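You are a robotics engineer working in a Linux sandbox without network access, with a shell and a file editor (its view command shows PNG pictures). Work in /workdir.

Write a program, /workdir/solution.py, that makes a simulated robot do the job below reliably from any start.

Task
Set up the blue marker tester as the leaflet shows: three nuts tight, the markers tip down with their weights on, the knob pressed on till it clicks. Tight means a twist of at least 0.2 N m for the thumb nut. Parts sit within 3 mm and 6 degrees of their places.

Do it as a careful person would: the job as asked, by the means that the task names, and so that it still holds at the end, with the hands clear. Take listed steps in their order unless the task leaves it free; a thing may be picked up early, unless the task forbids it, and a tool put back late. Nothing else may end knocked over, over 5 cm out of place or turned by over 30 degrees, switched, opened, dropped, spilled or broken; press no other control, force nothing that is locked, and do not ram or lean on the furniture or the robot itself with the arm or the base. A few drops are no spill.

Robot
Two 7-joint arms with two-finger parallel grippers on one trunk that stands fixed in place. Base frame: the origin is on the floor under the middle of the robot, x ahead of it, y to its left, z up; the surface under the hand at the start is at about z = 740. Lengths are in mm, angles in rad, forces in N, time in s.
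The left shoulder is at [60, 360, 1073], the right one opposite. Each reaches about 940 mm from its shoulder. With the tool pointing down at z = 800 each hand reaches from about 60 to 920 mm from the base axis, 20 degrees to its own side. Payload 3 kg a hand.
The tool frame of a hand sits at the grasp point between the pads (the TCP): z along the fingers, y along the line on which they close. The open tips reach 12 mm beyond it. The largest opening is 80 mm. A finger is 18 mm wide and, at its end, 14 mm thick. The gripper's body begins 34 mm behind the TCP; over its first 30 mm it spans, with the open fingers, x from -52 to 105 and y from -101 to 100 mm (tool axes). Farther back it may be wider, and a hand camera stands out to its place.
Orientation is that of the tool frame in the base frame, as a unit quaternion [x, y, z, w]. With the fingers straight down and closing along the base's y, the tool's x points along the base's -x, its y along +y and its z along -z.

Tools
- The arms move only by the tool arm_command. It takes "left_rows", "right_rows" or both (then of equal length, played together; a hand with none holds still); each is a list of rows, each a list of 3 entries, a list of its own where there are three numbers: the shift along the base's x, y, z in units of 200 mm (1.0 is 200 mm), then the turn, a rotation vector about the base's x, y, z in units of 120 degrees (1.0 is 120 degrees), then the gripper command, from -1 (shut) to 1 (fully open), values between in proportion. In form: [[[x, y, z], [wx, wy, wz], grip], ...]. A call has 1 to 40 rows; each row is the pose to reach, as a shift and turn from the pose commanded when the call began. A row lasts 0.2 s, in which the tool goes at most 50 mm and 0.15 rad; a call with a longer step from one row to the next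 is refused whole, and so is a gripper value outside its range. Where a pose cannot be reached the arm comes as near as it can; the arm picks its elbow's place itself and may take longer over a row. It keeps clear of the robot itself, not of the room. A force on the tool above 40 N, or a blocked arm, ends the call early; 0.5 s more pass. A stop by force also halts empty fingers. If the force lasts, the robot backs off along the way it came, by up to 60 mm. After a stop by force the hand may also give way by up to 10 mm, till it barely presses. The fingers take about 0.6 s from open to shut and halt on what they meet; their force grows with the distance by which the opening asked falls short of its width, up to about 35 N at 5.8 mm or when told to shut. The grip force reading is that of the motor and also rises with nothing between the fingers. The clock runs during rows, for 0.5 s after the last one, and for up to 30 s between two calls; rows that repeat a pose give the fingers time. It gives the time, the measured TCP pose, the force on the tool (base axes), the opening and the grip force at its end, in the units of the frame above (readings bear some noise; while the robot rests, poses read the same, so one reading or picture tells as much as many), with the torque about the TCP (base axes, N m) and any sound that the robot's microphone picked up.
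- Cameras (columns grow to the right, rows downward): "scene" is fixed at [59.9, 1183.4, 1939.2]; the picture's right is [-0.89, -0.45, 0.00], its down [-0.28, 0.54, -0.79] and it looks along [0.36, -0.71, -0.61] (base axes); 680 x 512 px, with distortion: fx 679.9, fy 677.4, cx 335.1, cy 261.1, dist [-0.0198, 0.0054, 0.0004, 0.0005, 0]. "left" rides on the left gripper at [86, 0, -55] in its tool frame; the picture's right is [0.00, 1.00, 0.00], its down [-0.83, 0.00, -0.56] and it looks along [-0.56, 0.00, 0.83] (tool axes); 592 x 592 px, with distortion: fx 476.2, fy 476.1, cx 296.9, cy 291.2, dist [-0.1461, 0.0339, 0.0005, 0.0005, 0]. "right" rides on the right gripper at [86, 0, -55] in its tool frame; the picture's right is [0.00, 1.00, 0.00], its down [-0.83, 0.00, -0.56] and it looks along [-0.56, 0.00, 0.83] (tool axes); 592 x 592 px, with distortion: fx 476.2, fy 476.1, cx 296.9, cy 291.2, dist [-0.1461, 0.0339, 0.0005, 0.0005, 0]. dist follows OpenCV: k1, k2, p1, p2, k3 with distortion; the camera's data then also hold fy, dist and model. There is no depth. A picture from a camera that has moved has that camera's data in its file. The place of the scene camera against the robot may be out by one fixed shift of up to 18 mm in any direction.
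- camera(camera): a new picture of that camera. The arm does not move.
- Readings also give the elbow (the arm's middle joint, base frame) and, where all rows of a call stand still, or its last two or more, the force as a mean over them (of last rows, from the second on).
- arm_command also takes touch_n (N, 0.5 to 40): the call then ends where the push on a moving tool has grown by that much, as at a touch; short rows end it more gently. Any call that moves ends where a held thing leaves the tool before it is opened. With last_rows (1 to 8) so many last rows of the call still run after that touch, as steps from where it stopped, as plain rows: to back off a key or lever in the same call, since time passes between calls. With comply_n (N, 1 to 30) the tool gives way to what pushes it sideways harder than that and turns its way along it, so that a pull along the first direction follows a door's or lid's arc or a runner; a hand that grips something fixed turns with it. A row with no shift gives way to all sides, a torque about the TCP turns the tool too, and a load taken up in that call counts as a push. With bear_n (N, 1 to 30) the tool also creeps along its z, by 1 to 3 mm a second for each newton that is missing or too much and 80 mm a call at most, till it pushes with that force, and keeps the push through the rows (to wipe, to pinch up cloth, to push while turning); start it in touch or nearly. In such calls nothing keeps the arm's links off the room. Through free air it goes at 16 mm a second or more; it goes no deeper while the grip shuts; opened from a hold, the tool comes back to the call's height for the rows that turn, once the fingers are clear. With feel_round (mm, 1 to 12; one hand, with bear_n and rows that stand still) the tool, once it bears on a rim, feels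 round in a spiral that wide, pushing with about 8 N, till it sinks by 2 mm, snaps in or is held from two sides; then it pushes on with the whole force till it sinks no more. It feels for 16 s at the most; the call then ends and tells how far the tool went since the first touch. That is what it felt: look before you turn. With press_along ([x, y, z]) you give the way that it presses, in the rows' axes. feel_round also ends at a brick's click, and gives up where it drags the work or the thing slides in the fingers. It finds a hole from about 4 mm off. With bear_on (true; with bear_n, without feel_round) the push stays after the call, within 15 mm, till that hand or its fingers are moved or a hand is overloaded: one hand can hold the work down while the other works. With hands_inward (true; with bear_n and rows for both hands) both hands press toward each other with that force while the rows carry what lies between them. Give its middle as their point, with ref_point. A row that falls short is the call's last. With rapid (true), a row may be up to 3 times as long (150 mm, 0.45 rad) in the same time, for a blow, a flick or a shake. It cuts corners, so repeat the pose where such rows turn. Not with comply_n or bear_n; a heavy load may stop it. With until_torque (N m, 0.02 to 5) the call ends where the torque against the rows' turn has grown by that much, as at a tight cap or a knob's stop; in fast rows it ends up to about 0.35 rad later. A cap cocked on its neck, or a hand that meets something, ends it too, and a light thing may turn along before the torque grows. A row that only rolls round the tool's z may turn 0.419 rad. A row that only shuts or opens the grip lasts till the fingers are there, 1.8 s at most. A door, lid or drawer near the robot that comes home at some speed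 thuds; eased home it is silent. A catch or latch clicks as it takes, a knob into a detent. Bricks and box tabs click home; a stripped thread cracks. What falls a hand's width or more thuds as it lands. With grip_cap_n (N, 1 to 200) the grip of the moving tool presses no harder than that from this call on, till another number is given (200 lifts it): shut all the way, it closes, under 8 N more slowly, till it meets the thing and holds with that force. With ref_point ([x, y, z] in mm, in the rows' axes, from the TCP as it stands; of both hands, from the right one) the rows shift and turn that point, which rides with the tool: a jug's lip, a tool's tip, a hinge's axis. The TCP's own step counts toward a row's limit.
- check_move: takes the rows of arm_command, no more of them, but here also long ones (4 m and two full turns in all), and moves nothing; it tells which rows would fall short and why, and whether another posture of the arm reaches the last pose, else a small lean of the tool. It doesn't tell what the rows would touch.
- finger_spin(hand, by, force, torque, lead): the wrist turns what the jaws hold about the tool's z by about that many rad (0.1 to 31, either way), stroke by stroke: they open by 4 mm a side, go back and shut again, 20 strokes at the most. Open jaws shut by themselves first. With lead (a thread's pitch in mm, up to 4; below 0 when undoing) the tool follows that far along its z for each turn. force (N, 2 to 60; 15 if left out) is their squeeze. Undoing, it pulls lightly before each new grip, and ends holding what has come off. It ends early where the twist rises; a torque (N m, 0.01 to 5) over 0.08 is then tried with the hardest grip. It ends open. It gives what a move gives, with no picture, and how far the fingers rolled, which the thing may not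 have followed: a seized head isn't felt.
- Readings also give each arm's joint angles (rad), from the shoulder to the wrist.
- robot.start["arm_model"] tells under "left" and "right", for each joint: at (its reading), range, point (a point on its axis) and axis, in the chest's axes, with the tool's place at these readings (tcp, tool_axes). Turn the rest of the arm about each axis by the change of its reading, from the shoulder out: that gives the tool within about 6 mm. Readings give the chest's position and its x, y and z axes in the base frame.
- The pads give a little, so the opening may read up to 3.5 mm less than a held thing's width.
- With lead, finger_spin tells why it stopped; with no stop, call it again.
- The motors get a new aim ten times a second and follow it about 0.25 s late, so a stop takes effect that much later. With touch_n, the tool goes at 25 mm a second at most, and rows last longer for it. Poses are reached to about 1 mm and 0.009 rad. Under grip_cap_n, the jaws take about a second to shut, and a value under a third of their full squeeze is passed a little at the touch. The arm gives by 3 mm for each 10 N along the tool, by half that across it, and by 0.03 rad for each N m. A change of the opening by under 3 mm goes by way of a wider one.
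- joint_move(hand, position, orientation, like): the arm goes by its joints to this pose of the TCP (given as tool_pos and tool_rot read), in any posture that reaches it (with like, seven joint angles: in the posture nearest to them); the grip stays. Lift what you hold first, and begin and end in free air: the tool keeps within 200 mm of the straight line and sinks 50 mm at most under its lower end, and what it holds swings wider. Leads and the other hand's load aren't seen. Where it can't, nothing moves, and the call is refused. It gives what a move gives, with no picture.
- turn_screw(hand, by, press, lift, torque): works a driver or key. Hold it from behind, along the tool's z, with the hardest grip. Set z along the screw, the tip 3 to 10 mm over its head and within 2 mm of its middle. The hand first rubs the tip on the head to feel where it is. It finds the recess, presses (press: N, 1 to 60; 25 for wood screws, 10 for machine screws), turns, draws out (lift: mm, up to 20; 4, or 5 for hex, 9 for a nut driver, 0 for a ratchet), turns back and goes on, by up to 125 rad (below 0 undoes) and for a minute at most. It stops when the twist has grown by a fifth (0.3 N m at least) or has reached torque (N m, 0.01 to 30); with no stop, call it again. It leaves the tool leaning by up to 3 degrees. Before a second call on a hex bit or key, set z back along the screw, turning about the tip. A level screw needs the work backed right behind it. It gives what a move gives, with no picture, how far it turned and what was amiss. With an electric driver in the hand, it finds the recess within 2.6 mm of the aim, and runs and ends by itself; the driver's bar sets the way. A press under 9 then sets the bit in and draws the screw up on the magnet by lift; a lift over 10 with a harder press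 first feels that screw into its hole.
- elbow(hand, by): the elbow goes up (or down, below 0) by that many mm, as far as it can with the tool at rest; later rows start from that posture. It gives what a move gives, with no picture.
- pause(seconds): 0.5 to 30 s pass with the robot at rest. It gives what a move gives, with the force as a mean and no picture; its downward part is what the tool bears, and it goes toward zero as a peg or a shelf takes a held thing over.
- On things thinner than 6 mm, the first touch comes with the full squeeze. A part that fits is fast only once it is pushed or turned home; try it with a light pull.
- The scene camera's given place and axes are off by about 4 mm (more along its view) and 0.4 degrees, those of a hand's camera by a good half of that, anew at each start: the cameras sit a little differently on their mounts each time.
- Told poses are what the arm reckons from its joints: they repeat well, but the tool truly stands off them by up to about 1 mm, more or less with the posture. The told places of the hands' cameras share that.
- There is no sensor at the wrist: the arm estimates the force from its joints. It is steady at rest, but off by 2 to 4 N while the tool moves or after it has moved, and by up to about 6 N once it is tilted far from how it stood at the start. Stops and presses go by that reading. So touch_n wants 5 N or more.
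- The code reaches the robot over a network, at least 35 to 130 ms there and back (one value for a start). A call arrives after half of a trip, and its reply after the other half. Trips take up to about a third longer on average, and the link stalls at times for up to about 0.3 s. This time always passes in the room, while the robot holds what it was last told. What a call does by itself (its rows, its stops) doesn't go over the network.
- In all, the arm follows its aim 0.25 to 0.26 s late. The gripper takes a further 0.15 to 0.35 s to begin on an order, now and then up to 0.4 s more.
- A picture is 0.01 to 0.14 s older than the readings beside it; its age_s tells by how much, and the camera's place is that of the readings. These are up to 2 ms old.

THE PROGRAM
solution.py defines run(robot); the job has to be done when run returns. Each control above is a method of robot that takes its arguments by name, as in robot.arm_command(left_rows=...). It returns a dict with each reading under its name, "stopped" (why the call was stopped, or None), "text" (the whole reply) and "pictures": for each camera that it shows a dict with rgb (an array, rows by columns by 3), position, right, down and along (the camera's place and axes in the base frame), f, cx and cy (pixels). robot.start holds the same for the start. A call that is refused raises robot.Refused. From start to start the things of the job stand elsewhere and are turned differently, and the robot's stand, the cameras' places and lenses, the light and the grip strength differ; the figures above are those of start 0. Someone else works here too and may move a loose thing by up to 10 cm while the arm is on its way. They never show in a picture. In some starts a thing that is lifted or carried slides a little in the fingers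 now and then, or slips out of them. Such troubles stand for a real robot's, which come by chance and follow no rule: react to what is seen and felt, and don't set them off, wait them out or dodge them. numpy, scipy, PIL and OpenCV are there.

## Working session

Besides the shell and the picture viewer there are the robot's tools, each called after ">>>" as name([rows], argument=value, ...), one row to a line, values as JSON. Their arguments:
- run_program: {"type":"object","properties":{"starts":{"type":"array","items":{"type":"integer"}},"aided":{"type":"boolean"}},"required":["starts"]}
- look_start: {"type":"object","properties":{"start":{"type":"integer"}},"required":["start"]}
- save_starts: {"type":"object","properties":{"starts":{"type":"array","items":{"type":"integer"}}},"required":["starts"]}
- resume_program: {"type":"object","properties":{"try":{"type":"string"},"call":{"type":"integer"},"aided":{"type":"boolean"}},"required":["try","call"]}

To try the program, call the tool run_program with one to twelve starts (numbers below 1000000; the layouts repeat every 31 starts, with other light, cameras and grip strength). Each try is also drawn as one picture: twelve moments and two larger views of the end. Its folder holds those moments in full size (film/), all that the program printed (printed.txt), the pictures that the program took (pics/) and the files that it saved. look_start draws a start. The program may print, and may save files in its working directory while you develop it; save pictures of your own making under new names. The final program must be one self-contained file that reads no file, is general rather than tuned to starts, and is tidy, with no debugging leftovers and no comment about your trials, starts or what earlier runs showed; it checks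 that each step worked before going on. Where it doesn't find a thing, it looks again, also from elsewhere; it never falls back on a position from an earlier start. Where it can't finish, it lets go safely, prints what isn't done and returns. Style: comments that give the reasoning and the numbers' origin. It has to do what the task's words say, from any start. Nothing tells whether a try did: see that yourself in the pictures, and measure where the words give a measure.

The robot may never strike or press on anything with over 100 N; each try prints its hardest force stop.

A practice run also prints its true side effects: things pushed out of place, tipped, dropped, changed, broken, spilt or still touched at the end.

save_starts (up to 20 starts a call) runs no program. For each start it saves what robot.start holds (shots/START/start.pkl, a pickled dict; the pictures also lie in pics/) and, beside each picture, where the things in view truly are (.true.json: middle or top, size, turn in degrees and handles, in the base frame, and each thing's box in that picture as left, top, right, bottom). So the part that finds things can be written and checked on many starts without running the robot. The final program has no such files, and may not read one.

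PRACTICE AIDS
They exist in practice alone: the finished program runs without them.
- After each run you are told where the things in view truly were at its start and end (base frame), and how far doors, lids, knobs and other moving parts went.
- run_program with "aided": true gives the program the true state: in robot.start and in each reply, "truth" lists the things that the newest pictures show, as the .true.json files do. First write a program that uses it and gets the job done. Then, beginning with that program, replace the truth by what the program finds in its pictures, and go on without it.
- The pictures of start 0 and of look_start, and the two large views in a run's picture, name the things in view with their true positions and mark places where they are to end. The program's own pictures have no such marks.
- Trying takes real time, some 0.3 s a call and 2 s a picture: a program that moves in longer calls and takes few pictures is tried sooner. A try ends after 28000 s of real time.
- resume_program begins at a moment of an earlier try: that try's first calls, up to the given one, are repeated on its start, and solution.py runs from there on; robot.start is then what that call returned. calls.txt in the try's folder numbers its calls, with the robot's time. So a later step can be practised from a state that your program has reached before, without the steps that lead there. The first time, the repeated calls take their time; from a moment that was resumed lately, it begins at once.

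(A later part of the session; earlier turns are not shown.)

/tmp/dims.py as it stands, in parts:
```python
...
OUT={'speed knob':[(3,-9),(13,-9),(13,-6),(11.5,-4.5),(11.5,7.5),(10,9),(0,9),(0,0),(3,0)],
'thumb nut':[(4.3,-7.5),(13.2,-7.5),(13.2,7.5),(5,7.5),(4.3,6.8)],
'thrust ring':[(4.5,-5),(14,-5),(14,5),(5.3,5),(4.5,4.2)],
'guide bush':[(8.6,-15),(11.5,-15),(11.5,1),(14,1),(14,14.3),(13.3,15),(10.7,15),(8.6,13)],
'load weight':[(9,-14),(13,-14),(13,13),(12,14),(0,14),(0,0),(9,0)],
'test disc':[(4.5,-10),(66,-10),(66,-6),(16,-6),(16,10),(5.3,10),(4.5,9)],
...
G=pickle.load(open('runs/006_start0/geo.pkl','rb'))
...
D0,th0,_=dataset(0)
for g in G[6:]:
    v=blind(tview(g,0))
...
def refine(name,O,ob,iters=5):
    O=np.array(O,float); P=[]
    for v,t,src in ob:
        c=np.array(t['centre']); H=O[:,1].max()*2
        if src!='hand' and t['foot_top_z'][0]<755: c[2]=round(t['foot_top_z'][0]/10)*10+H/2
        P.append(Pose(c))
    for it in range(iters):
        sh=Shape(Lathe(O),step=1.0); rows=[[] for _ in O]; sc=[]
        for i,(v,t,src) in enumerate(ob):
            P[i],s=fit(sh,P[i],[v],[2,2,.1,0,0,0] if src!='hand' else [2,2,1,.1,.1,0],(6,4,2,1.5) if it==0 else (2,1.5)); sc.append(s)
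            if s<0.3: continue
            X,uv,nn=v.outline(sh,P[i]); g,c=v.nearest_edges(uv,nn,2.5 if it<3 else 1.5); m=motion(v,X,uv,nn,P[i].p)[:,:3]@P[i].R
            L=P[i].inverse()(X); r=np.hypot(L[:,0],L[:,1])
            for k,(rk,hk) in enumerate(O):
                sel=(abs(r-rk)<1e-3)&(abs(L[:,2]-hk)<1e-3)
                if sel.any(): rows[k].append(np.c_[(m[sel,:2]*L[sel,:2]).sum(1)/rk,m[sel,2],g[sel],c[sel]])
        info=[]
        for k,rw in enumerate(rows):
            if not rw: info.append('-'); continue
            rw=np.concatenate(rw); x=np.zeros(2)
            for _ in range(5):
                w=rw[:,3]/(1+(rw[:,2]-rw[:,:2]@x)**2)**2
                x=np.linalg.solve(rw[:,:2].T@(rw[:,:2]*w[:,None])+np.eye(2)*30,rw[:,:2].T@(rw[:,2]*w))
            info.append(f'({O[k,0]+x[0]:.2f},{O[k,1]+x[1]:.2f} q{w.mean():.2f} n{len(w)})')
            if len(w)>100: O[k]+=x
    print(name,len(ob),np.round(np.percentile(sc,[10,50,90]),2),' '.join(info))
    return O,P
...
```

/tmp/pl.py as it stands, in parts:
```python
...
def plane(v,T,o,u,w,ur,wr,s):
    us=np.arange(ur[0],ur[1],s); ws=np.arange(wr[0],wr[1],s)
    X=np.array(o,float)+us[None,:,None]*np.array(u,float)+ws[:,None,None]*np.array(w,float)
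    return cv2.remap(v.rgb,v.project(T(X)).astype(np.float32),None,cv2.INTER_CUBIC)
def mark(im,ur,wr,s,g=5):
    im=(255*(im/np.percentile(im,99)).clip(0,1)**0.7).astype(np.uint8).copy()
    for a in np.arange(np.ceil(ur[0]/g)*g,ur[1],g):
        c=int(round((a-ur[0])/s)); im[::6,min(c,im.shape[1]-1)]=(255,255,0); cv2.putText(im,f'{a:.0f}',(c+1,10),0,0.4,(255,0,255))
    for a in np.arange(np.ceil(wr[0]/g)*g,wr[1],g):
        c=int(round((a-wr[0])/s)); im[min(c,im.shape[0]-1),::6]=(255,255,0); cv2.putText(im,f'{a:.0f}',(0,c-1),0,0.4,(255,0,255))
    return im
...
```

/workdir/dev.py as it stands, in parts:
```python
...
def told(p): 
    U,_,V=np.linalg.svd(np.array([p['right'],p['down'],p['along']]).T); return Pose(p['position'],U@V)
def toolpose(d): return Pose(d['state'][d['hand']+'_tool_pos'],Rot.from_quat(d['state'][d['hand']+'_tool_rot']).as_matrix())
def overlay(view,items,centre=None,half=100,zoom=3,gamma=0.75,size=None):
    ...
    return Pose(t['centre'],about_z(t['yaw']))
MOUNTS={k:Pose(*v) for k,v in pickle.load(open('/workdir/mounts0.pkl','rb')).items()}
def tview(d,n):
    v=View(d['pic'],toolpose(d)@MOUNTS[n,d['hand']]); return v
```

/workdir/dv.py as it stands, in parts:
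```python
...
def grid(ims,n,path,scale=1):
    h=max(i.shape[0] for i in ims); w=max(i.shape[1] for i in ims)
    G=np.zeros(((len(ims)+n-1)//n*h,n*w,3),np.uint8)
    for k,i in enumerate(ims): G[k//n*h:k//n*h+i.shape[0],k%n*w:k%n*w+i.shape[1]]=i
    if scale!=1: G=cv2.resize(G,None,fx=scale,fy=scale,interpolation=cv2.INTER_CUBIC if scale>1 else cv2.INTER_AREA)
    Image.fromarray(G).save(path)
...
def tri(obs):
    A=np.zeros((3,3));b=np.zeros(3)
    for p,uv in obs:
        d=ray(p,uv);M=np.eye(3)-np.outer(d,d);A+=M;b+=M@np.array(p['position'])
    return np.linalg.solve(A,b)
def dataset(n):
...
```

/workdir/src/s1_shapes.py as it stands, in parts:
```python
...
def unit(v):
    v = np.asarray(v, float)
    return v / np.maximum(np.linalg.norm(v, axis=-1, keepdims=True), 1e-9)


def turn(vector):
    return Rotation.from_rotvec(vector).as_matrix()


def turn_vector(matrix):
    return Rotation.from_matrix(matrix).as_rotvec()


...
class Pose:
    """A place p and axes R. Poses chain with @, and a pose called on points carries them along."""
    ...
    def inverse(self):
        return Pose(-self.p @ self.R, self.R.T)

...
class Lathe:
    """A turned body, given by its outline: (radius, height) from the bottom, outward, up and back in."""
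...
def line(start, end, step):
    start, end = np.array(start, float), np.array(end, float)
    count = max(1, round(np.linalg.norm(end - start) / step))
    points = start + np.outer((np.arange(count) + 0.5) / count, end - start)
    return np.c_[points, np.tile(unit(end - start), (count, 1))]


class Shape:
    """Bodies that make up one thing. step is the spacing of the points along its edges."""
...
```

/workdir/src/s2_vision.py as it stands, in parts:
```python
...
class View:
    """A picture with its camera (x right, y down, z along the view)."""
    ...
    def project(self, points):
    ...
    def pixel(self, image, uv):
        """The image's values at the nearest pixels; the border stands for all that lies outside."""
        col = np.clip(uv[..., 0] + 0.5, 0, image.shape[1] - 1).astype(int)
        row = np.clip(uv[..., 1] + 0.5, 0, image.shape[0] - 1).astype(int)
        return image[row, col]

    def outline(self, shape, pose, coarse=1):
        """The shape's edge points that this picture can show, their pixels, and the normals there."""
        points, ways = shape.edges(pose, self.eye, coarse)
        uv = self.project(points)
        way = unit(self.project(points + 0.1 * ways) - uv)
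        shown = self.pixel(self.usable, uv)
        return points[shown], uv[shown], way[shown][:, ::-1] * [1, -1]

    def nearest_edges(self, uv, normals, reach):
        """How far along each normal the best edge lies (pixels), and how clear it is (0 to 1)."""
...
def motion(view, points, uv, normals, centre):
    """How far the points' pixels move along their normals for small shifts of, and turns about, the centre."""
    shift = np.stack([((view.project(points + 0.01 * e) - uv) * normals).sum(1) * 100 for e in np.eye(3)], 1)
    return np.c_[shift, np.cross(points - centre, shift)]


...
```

View /workdir/v/a.png

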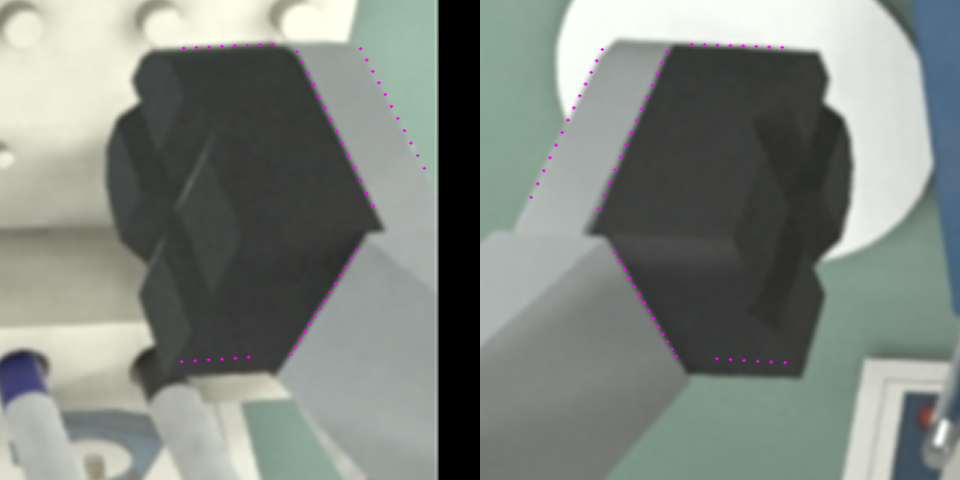

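```bash
cd /workdir && cat > /tmp/ba2.py <<'E'
import sys; sys.path.insert(0,'/workdir')
from dev import *
class Wire:
    cut=False
    def __init__(s,lines): s.lines=lines
    def holds(s,p): return np.zeros(p.shape[:-1],bool)
    def edges(s,eye,step): return np.concatenate([line(a,b,step) for a,b in s.lines])
def lines(q):
    L=[]
    for s in (1,-1):
        L+=[((9,s*40.5,q[0]),(9,s*48,q[0])),((9,s*q[1],-5.5),(9,s*q[1],7.5)),((9,s*q[2],-5),(9,s*q[2],7.5)),((-9,s*41,q[3]),(-9,s*47,q[3])),((-7,s*q[4],-6.5),(7,s*q[4],-6.5))]
    return L
FS=Shape(Wire(lines([8.26,49.07,53.88,-6.75,48.28])),step=1.0)
SH={'thumb nut':([(4.3,-7.5),(13.2,-7.5),(13.2,7.5),(4.5,7.5)],15),
'guide bush':([(8.6,-15),(11.5,-15),(11.5,1),(14,1),(14,14.6),(9,14.6)],30),
'thrust ring':([(4.5,-5),(14,-5),(14,5),(4.5,5)],10),
'load weight':([(9,-14),(13,-14),(13,13.4),(0,13.4)],28)}
cams=[]; FP=[]; r3=[]
for n in range(0,31):
    D,th,T=dataset(n)
    for h in('left','right'):
        v=View([d for d in D if d['hand']==h][0]['pic'],MOUNT0)
        vs=[View(d['pic'],MOUNT0) for d in D if d['hand']==h][:3]
        v0=[View(d['pic'],MOUNTS[n,h]) for d in D if d['hand']==h][:1]
        p,s=fit(FS,Pose(),v0,[3,3,3,.02,.3,.3],(8,6,4,3,2,1.5))
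        p=MOUNT0@MOUNTS[n,h].inverse()@p; p=Pose(p.p)
        p,s=fit(FS,p,vs,[3,3,3,.2,.02,.2],(4,3,2,1.5,1.5))
        X,uv,nn=v.outline(Shape(Wire(FS.bodies[0].lines[3::5]),step=1),p); g,c=v.nearest_edges(uv,nn,3); r3.append(np.median(g/motion(v,X,uv,nn,p.p)[:,2]))
        M=p.inverse()@MOUNT0; FP.append([*p.p,*np.degrees(turn_vector(p.R)),s])
        obs=[]
        for i,d in enumerate(D):
            if d['hand']!=h: continue
            cam=toolpose(d)@M; v=View(d['pic'],cam); v.usable[400:,:150]=0; v.usable[400:,440:]=0
            for k,t in enumerate(th):
                if t['name'] in SH and t['tilt']<1:
                    o,H=SH[t['name']]; c=np.array(t['centre']); c[2]=round(t['foot_top_z'][0]/10)*10+H/2
                    if not v.pixel(v.usable,v.project(c)): continue
                    q,s=fit(Shape(Lathe(o)),Pose(c),[v],[5,5,0,0,0,0],(7,5,3,2,1.5))
                    if s>0.45: obs.append((k,c,q.p,toolpose(d),cam))
        cams.append((n,h,M,obs))
FP=np.array(FP); print('finger mean',FP.mean(0),'std',FP.std(0),'min score',FP[:,6].min(),'r3',np.median(r3))
def system(c):
    n,h,M,obs=c; ks=sorted({o[0] for o in obs}); A=[];b=[]
    for k,c,q,tool,cam in obs:
        u=tool.R.T@unit(q-cam.p); X=tool.inverse()(c)
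        for e in np.linalg.svd(u[None])[2][1:]:
            row=np.zeros(6+2*len(ks)); row[:3]=e; row[3:6]=np.cross(X,e)/300; row[6+2*ks.index(k):8+2*ks.index(k)]=-(tool.R@e)[:2]; A.append(row); b.append(e@(X-M.p))
    return np.array(A),np.array(b)
SY=[system(c) for c in cams]; W=[np.ones(len(b)) for A,b in SY]; off=np.zeros(3)
for it in range(12):
    H=np.zeros((3,3)); g=np.zeros(3); X=[]; R=[]
    for j,(A,b) in enumerate(SY):
        B=A[:,3:]; w=W[j]; K=np.linalg.inv(B.T@(B*w[:,None])+np.diag([.2]*3+[3]*(B.shape[1]-3)))
        x=K@(B.T@((b-A[:,:3]@off)*w)); r=b-A[:,:3]@off-B@x; W[j]=1/(1+(r/0.7)**2); X.append(x[:3]); R+=list(r)
        C=A[:,:3].T@(B*w[:,None]); H+=A[:,:3].T@(A[:,:3]*w[:,None])-C@K@C.T; g+=A[:,:3].T@(r*w)
    off+=np.linalg.solve(H,g)
print('offset',off,np.sqrt(np.diag(np.linalg.inv(H)))*.5,'res',np.percentile(np.abs(R),[50,75,90]),'rot',np.degrees(np.mean(X,0)/300),np.degrees(np.std(X,0)/300))
out={}
for (n,h,M,obs),x in zip(cams,X):
    m=Pose(off,turn(x/300))@M; out[n,h]=(m.p,m.R)
print(np.mean([v[0] for v in out.values()],0),np.std([v[0] for v in out.values()],0))
pickle.dump(out,open('mounts0.pkl','wb'))
E
python3 /tmp/ba2.py
python3 - <<'E'
s=open('/tmp/dims.py').read()
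s=s.replace("for g in G[6:]:","""kn=[]
for g in G[20:23]:
    im=g['pic']['rgb'].astype(float); m=(im[...,0]>2*im[...,1])&(im[...,0]>50)&(im[...,2]>0.7*im[...,1]); m[420:]=0; ys,xs=np.nonzero(m); kn.append((g['pic'],(np.median(xs),np.median(ys))))
k=tri(kn); th0.append(dict(name='speed knob',centre=[k[0],k[1],749],tilt=0,foot_top_z=[740,758]))
k,_=fit(Shape(Lathe(OUT['speed knob'])),Pose(th0[-1]['centre']),[tview(g,0) for g in G[20:23]],[5,5,0,0,0,0],(15,10,7,5,3,2)); th0[-1]['centre']=list(k.p)
for d in S:
    if d['tag'] in('knob_held','knob_hover'): d['truth'].append(dict(name='speed knob',centre=list(toolpose(d).p+[1,0,-4]),tilt=0,foot_top_z=[800,800]))
for g in G[6:]:""")
open('/tmp/dims.py','w').write(s)
E
time python3 /tmp/dims.py
```

```text
finger mean [ 0.87  0.06  0.18 -0.03 -0.    0.04  0.76] std [1.92 1.31 2.3  0.14 0.   0.09 0.12] min score 0.3283871097445554 r3 0.349297194442568
offset [0.12 0.04 0.9 ] [0.05 0.05 0.05] res [0.24 0.43 0.71] rot [-0.06 -0.08 -0.02] [0.12 0.16 0.11]
[ 85.33  -0.13 -54.16] [1.92 1.32 2.3 ]
speed knob 6 [0.49 0.5  0.54] - (12.60,-9.48 q0.80 n249) (12.53,-6.60 q0.68 n301) (10.69,-5.22 q0.71 n209) (10.92,7.37 q0.11 n342) (9.42,9.26 q0.37 n354) - - -
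thumb nut 45 [0.5  0.6  0.65] (4.45,-7.43 q0.24 n38) (12.97,-7.06 q0.24 n1619) (13.18,7.50 q0.70 n3215) (5.12,7.57 q0.61 n1345) (4.30,6.74 q0.71 n1121)
thrust ring 8 [0.44 0.68 0.78] (4.52,-4.87 q0.38 n72) (13.79,-5.11 q0.70 n252) (13.71,5.01 q0.75 n578) (5.20,5.08 q0.66 n224) (4.56,4.13 q0.49 n196)
guide bush 45 [0.62 0.77 0.88] (8.59,-15.13 q0.52 n951) (10.83,-14.69 q0.39 n868) - (13.95,0.84 q0.55 n1489) (13.87,14.36 q0.82 n6984) (13.87,14.36 q0.82 n6984) (10.06,14.89 q0.76 n2542) (8.30,12.79 q0.80 n2031)
load weight 45 [0.49 0.73 0.96] (9.01,-13.99 q0.03 n11) (13.10,-13.96 q0.60 n1705) (12.08,13.87 q0.79 n2913) (12.07,14.03 q0.80 n3155) - - -
test disc 20 [0.46 0.69 0.78] (4.56,-9.98 q0.08 n48) (65.94,-10.99 q0.58 n1945) (66.00,-5.52 q0.77 n6668) (15.65,-6.10 q0.28 n889) (15.55,8.83 q0.60 n1692) (5.22,8.86 q0.42 n614) (5.22,8.86 q0.42 n614)
pillar 45 [0.29 0.75 0.84] (4.45,-35.01 q0.29 n8) (8.86,-34.88 q0.81 n1134) (8.73,34.91 q0.52 n2099) (5.06,34.95 q0.61 n1216) (4.61,34.00 q0.50 n1017)
real	0m8.861s
user	0m8.165s
sys	0m0.671s
```

View /workdir/v/a.png

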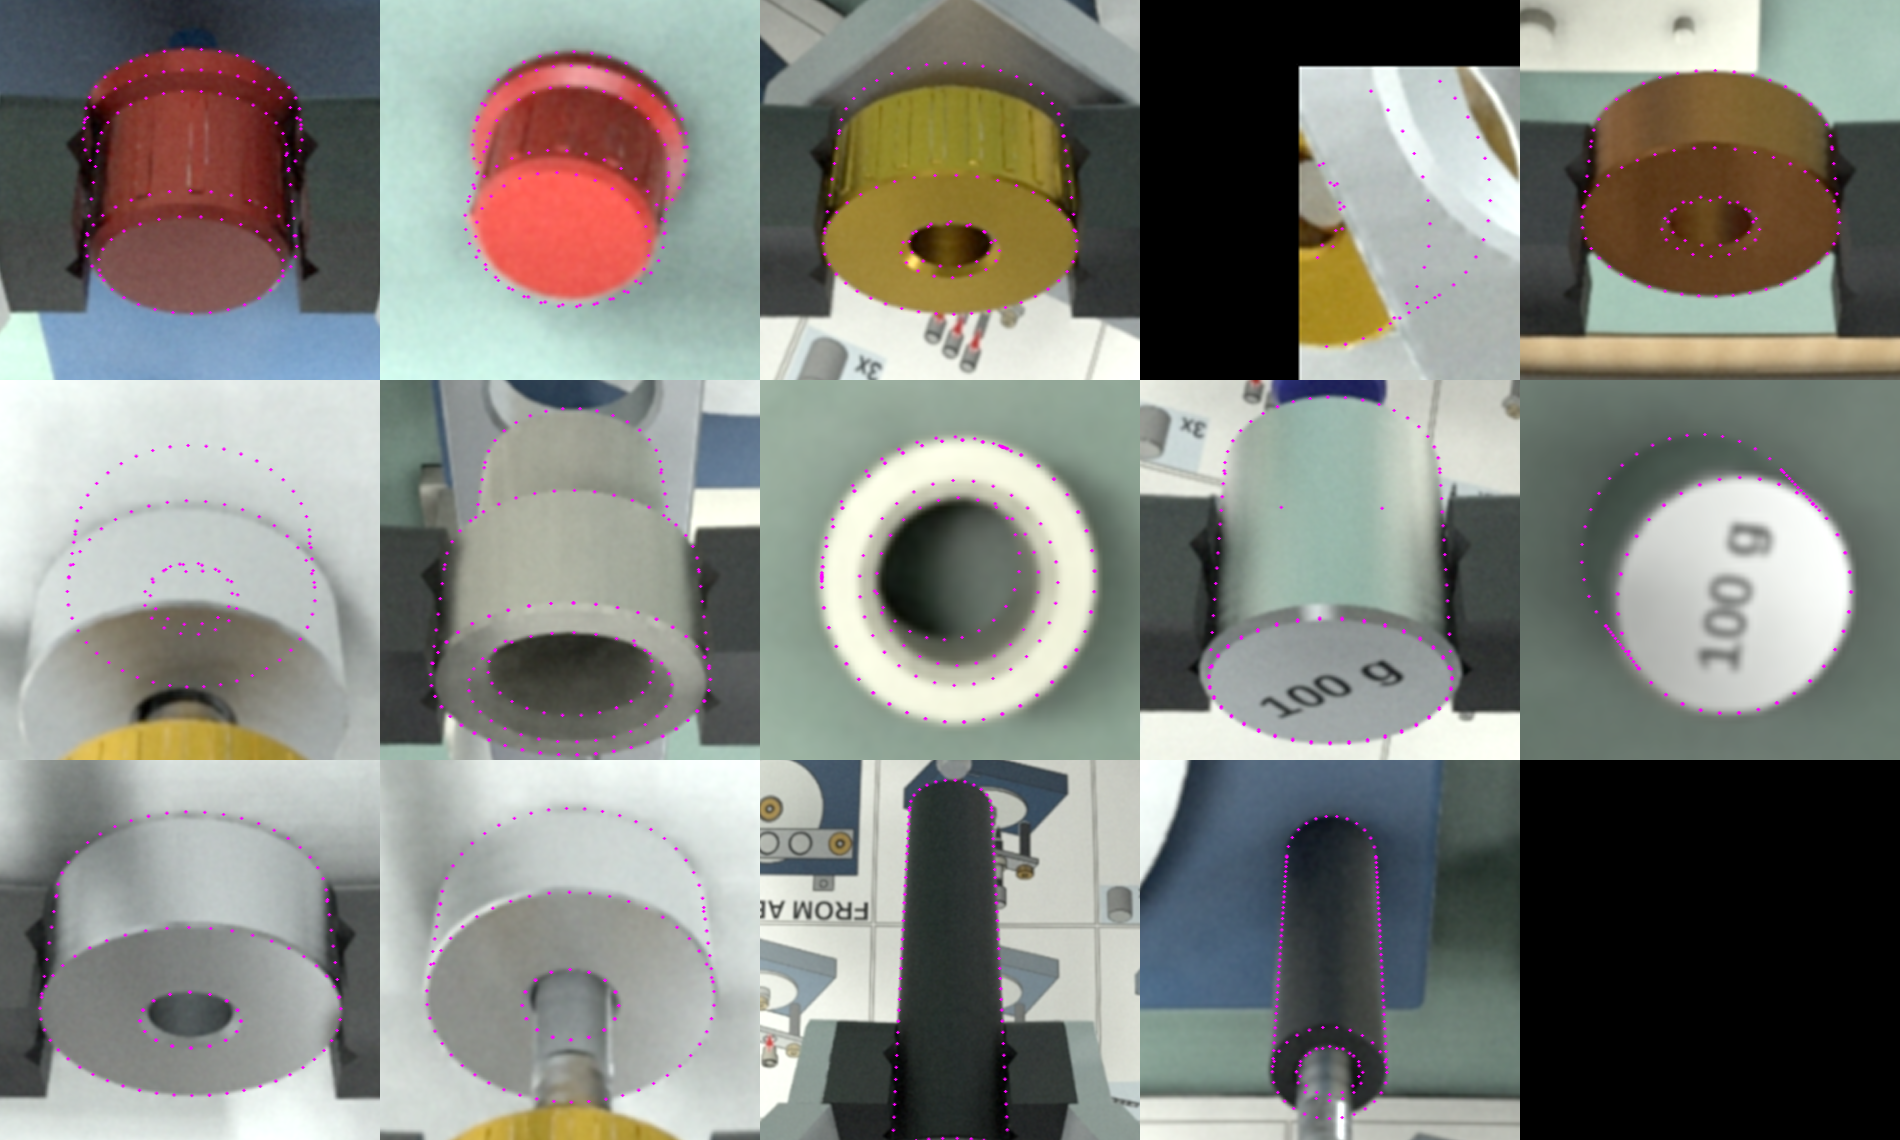

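```bash
cd /workdir && cat > /tmp/a.py <<'E'
import sys; sys.path.insert(0,'/workdir')
from dev import *
ims=[]
for n,name in ((6,'thumb nut'),(3,'thumb nut'),(18,'thumb nut'),(19,'thumb nut'),(3,'guide bush'),(1,'guide bush'),(22,'guide bush'),(10,'load weight'),(14,'load weight'),(21,'load weight'),(6,'load weight'),(0,'thrust ring'),(20,'thrust ring'),(13,'guide bush')):
    D,th,T=dataset(n)
    t=[t for t in th if t['name']==name and t['tilt']>5][0]
    vs=[tview(d,n) for d in D[12:]]
    vs=[v for v in vs if np.linalg.norm(v.project(t['centre'])-296)<90][:2]
    for v in vs: 
        o=overlay(v,[],t['centre'],45,size=270); cv2.putText(o,f"{n} T{t['tilt']}",(3,14),0,.5,(255,255,0)); ims.append(o)
grid(ims,7,'v/a.png')
E
python3 /tmp/a.py
```

```text
(no output)
```

View /workdir/v/a.png

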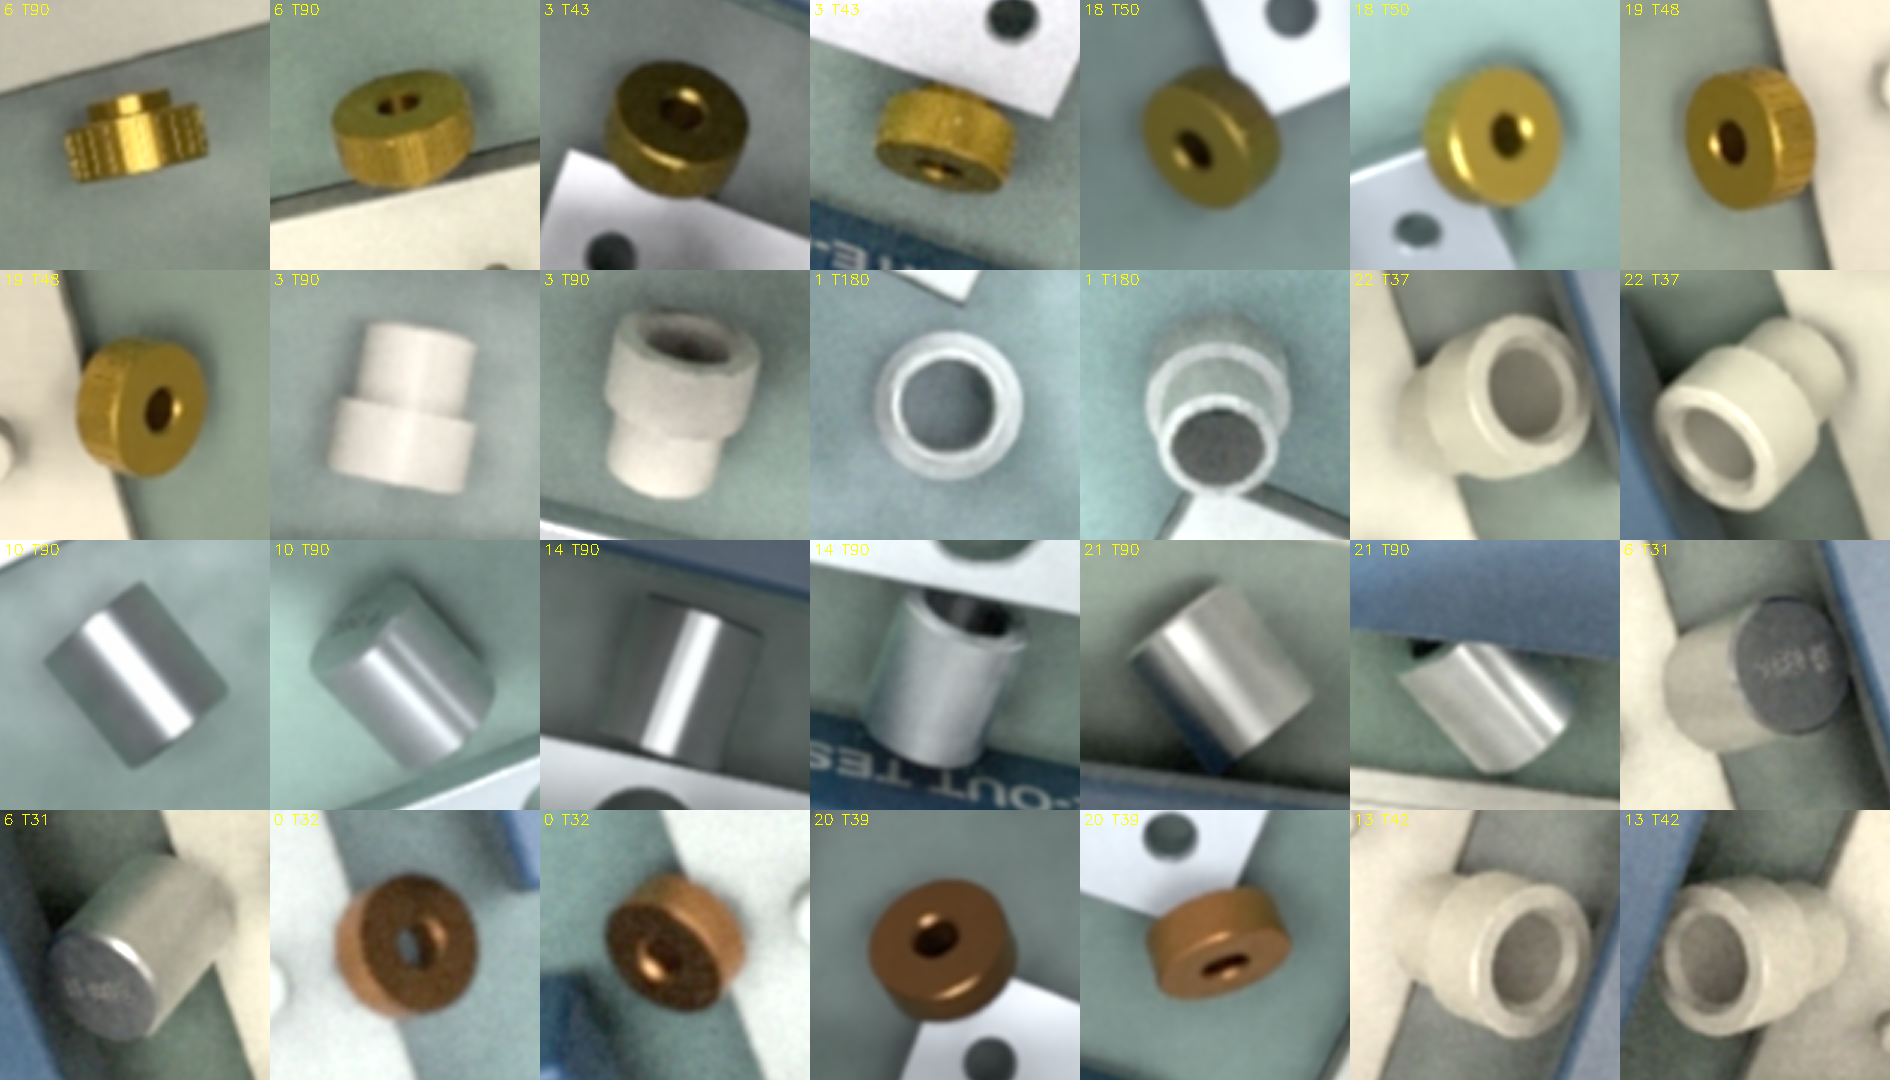

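```bash
cd /workdir && cat > /tmp/a.py <<'E'
import sys; sys.path.insert(0,'/workdir'); sys.path.insert(0,'/tmp')
from dev import *
from pl import plane,mark
src=open('/tmp/ba2.py').read(); exec(src[src.index('class Wire'):src.index('SH={')])
S=[]
for r in ('008_start14','009_start14','019_start14','015_start14','016_start14','020_start14'): S+=pickle.load(open(f'runs/{r}/shots.pkl','rb'))
D,th,T=dataset(14)
for d in [D[1],D[3]]+[d for d in S if d['state']['right_finger_force']<1][::3]:
    w=d['state']['right_grip_width']; v=View(d['pic'],MOUNTS[14,'right'])
    L=[tuple((x,y-np.sign(y)*(80-w)/2,z) for x,y,z in l) for l in lines([8.26,49.07,53.88,-6.4,48.28])]
    p,s=fit(Shape(Wire(L),step=1),Pose(),[v],[3,3,3,.02,.02,.02],(8,6,4,3,2,1.5)); print(w,p.p,round(s,2))
def one(tag,k=0): return [s for s in S if s['tag']==tag][k]
ims=[]
def side(d,c,ur,wr,s,g=5,n=14):
    v=tview(d,n); u=unit(np.cross(v.eye-c,UP)); return mark(plane(v,Pose(c),[0,0,0],u,-UP,ur,wr,s),ur,wr,s,g)
for t in('marker_held','marker_hover'):
    d=one(t); c=toolpose(d).p+[0,0,820-875.8]; ims.append(side(d,c,(-20,20),(-75,75),0.16,10))
ims.append(side(one('pillar_hover'),T+[42,-88,0],(-15,15),(-100,5),0.112,10))
ims.append(side(one('knob_hover'),T+[0,0,0],(-15,15),(-50,5),0.112,10))
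ims.append(side(one('ring_after'),T+[0,0,0],(-15,15),(-50,5),0.112,10))
ims.append(side(one('bush_done'),T+[42,88,0],(-15,15),(-100,5),0.112,10))
H=max(i.shape[0] for i in ims); Image.fromarray(np.concatenate([np.pad(i,((0,H-i.shape[0]),(0,4),(0,0))) for i in ims],1)).save('v/a.png')
E
python3 /tmp/a.py
```

```text
79.9 [0.18 0.03 0.87] 0.85
79.9 [0.21 0.03 0.83] 0.88
44.9 [0.16 0.02 0.94] 0.74
45.2 [0.07 0.03 1.01] 0.79
45.2 [ 0.12 -0.01  0.99] 0.75
50.3 [0.42 0.03 0.9 ] 0.81
40.5 [0.29 0.04 0.85] 0.7
31.6 [ 0.27 -0.06  0.82] 0.69
36.4 [0.12 0.05 0.92] 0.74
32.0 [0.27 0.04 0.82] 0.72
```

View /workdir/v/a.png

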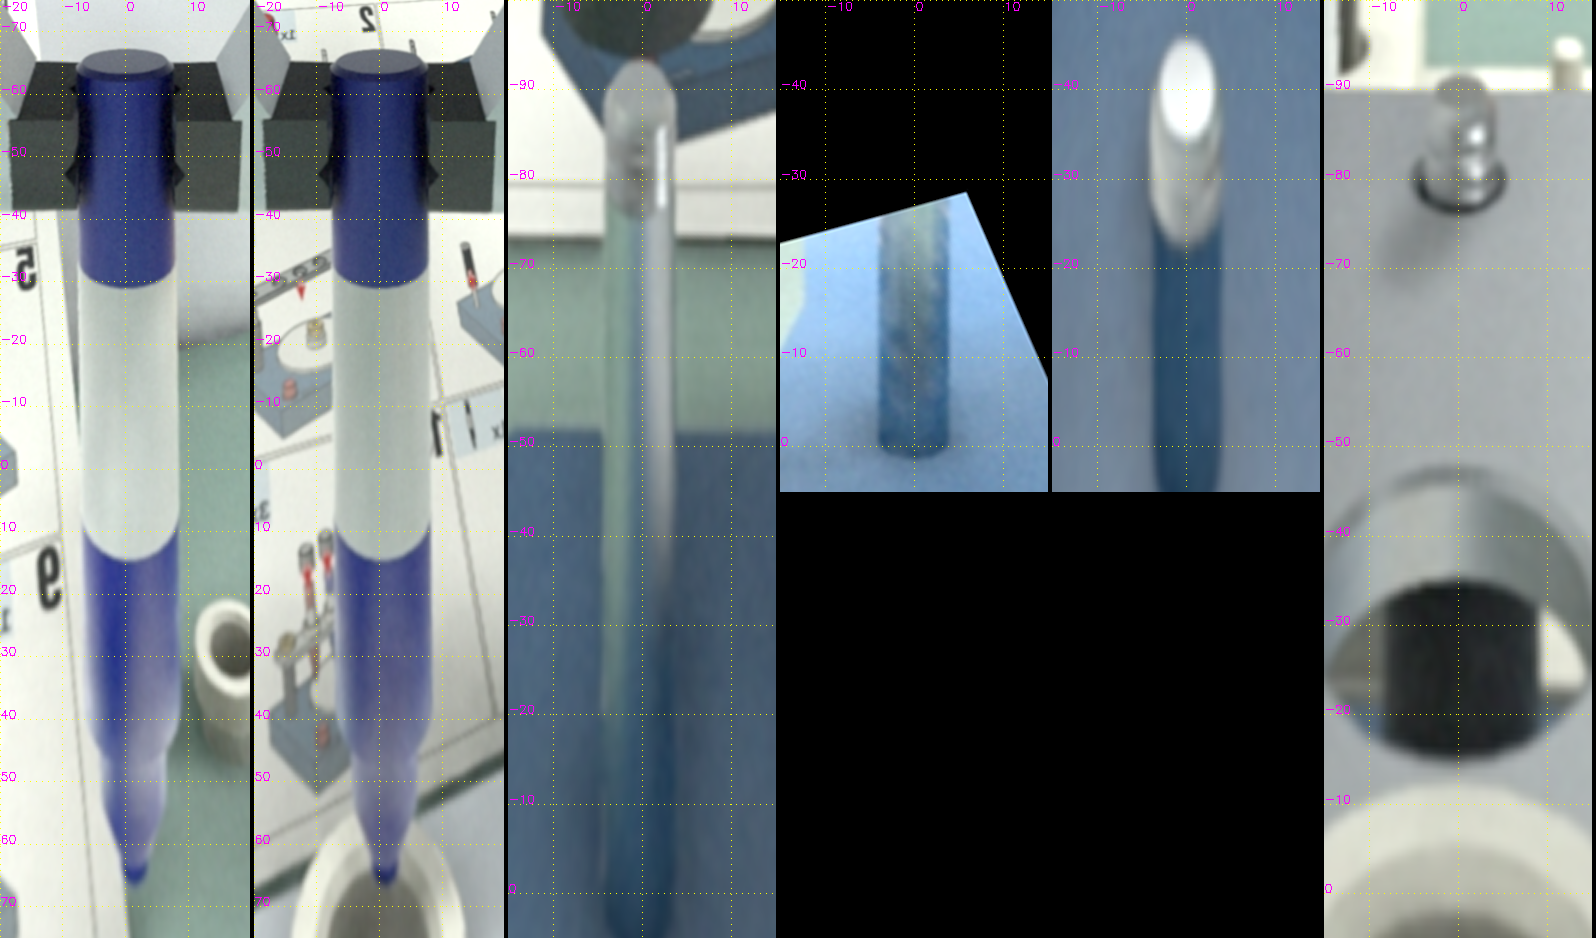

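```bash
cd /workdir && cat > /tmp/a.py <<'E'
import sys; sys.path.insert(0,'/workdir'); sys.path.insert(0,'/tmp')
from dev import *
ims=[]
for n in (0,4,13,15,19,25,2,30):
    D,th,T=dataset(n)
    xs=np.arange(1100,330,-2.); ys=np.arange(T[1]+620,T[1]-520,-2.); X=np.stack(np.broadcast_arrays(xs[:,None],ys[None,:],740.),-1)
    best=np.full(X.shape[:2],9.); col=np.zeros(X.shape,np.float32)
    for h in('left','right'):
        vs=[tview(d,n) for d in D[:12] if d['hand']==h]
        L=[np.log(cv2.blur(v.rgb,(3,3))+3) for v in vs]; AB=[l[...,[0,2]]-l[...,[1]] for l in L]
        s=np.concatenate([ab[::6,::6][l[::6,::6,1]>3.8] for ab,l in zip(AB,L)]); s=s[(s[:,0]<-0.05)&(s[:,1]<0.1)]
        H,e0,e1=np.histogram2d(s[:,0],s[:,1],[np.arange(-.5,0,.01),np.arange(-.4,.2,.01)]); i,j=np.unravel_index(cv2.GaussianBlur(H,(0,0),1.5).argmax(),H.shape); m=np.array([e0[i],e1[j]])+.005
        for v,ab in zip(vs,AB):
            v.usable[400:,:150]=0; v.usable[400:,440:]=0
            uv=v.project(X); d=np.linalg.norm(v.pixel(ab,uv)-m,axis=-1)+9*~v.pixel(v.usable,uv)
            k=d<best; best[k]=d[k]; col[k]=v.pixel(v.rgb,uv)[k]
    col[best<0.07]=col[best<0.07]*0.3+[0,120,0]
    im=col.clip(0,255).astype(np.uint8); cv2.putText(im,f'{n} {T[:2]}',(3,14),0,.5,(255,255,0)); ims.append(im)
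grid(ims,3,'v/a.png',1.1)
E
python3 /tmp/a.py
```

```text
(no output)
```

View /workdir/v/a.png

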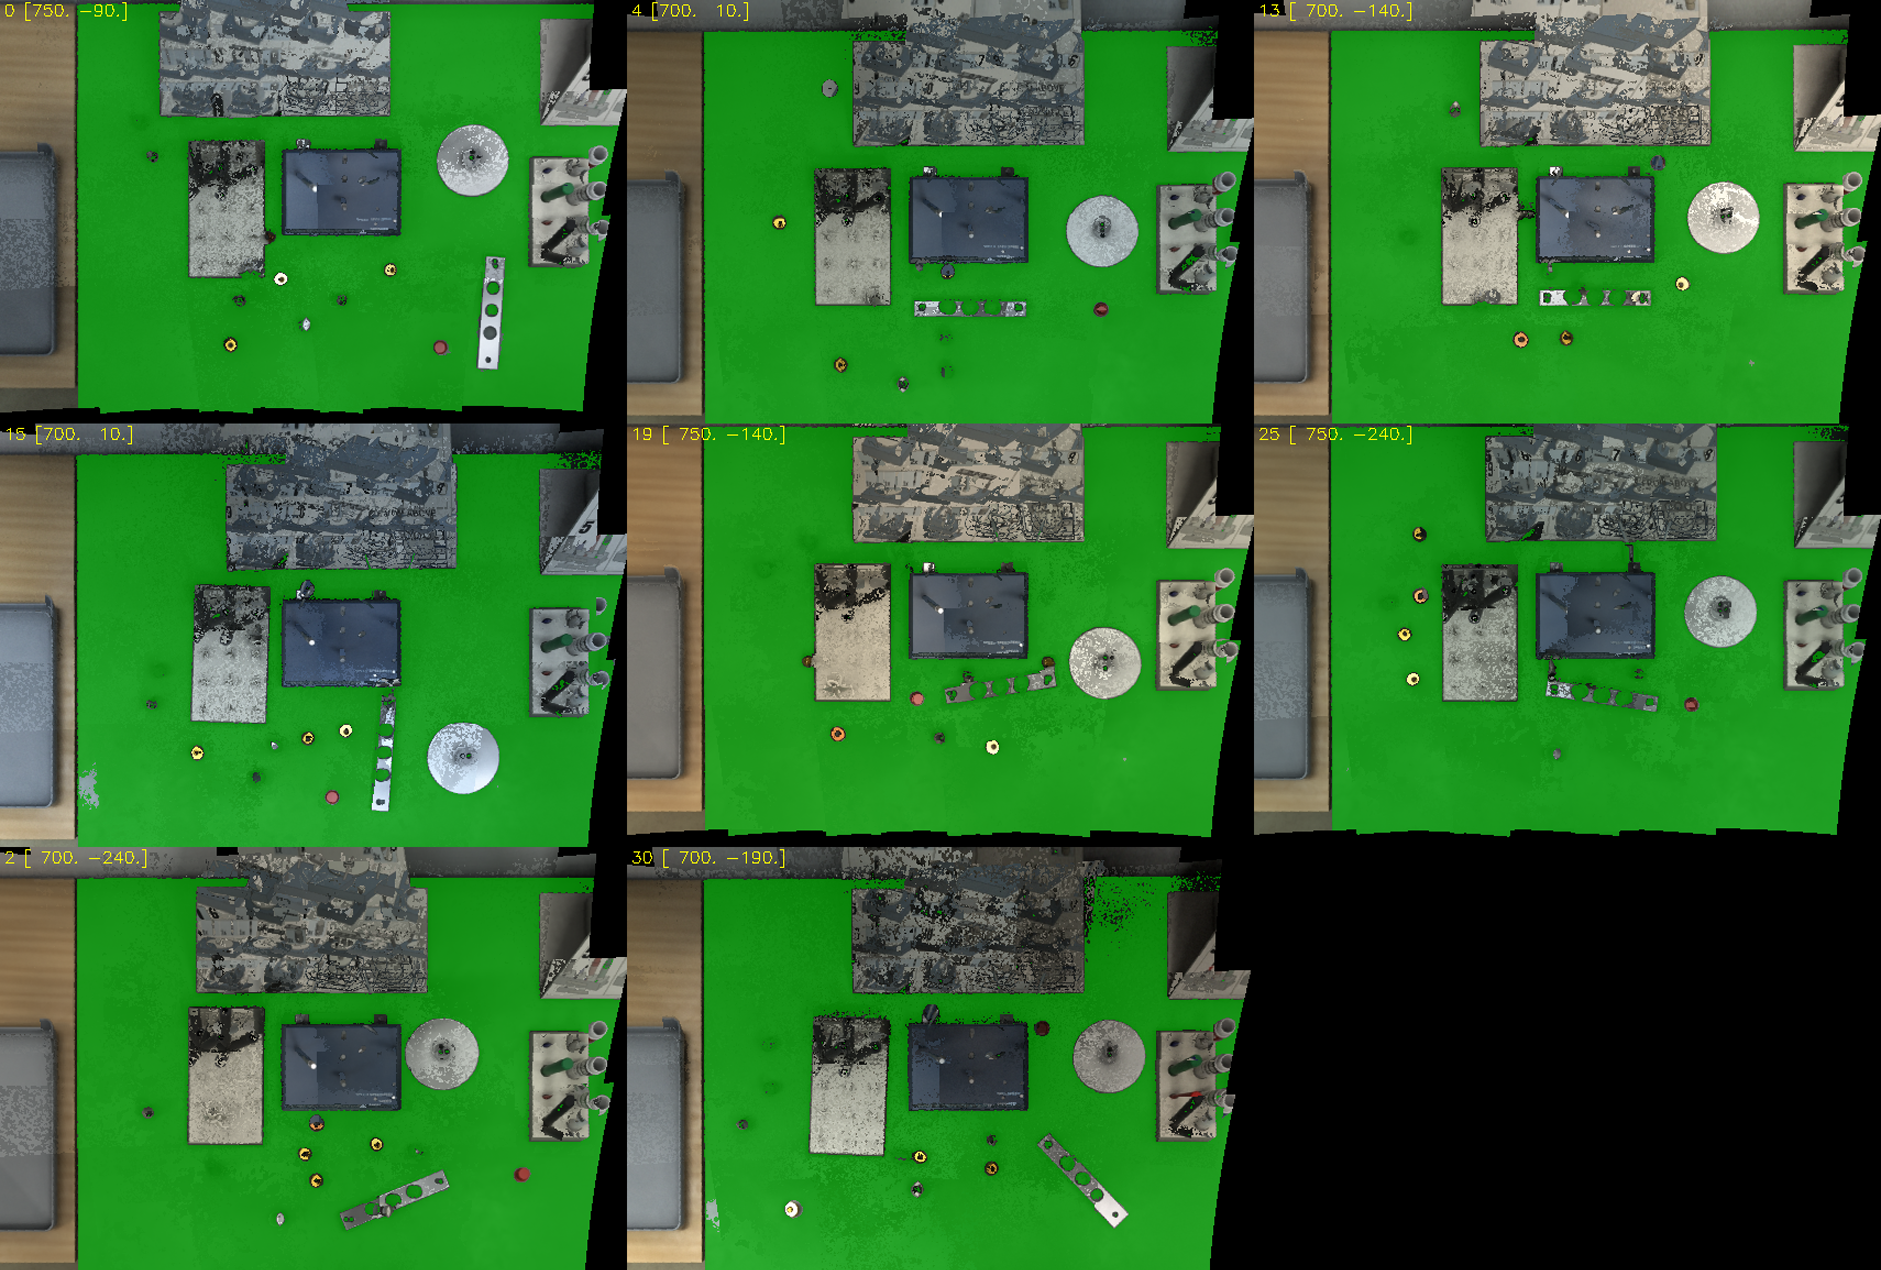

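```bash
cd /workdir && cat > /tmp/a.py <<'E'
import sys; sys.path.insert(0,'/workdir'); sys.path.insert(0,'/tmp')
from dev import *
from pl import plane,mark
for n in (4,13,19):
    D,th,T=dataset(n); vs=[tview(D[i],n) for i in (7,9,11,4)]
    best=[]
    for x0 in np.arange(136,148,1.):
        for lean in np.arange(15,40,1.):
            w=[np.sin(np.radians(lean)),0,np.cos(np.radians(lean))]
            a,b=[plane(v,Pose(T),[x0,0,-40],[0,-1,0],w,(-60,60),(10,130),1.).mean(2).ravel() for v in vs[:2]]
            best.append((np.corrcoef(a,b)[0,1],x0,lean))
    print(n,max(best))
w=[np.sin(np.radians(max(best)[2])),0,np.cos(np.radians(max(best)[2]))]
ims=[]
for n in range(31):
    st=pickle.load(open(f'shots/{n}/start.pkl','rb')); D,th,T=dataset(n); p=st['pictures']['scene']; v=View(p,told(p))
    ims.append(plane(v,Pose(T),[141,0,-40],[0,-1,0],-np.array(w),(-330,230),(-320,-255),0.9).clip(0,255).astype(np.uint8))
grid(ims,3,'v/a.png')
# pegs
D,th,T=dataset(14); S=pickle.load(open('runs/015_start14/shots.pkl','rb'))+pickle.load(open('runs/008_start14/shots.pkl','rb'))+pickle.load(open('runs/020_start14/shots.pkl','rb'))
vs=[tview(d,14) for d in S]+[tview(d,14) for d in D]
for x,y in ((-130,164),(-80,164),(-30,164),(20,164),(-30,210),(-130,210)):
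    best=[]
    for r in np.arange(2.5,8,.5):
        for h in np.arange(4,22,1.):
            sh=Shape(Lathe([(0,0),(r,0),(r,h),(0,h)]),step=1); sc=[]
            for v in vs:
                if np.linalg.norm(v.eye-T-[x,y,0])<330:
                    X,uv,nn=v.outline(sh,Pose(T+[x,y,-30]))
                    if len(X)>8: g,c=v.nearest_edges(uv,nn,1.5); sc.append((c*np.exp(-g*g/2)).mean())
            best.append((round(np.mean(sc),2),r,h))
    print(x,y,sorted(best)[-2:])
E
python3 /tmp/a.py
```

```text
4 (np.float64(0.7917326486961634), np.float64(136.0), np.float64(25.0))
13 (np.float64(0.8866298461215101), np.float64(136.0), np.float64(26.0))
19 (np.float64(0.8410315695275906), np.float64(136.0), np.float64(26.0))
-130 164 [(np.float64(0.48), np.float64(3.5), np.float64(4.0)), (np.float64(0.49), np.float64(3.5), np.float64(6.0))]
-80 164 [(np.float64(0.31), np.float64(6.5), np.float64(7.0)), (np.float64(0.33), np.float64(7.0), np.float64(7.0))]
-30 164 [(np.float64(0.31), np.float64(7.0), np.float64(6.0)), (np.float64(0.33), np.float64(7.0), np.float64(7.0))]
20 164 [(np.float64(0.31), np.float64(3.0), np.float64(6.0)), (np.float64(0.33), np.float64(3.5), np.float64(6.0))]
-30 210 [(np.float64(0.31), np.float64(7.0), np.float64(7.0)), (np.float64(0.32), np.float64(6.0), np.float64(6.0))]
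-130 210 [(np.float64(0.49), np.float64(4.0), np.float64(7.0)), (np.float64(0.51), np.float64(3.5), np.float64(6.0))]
```

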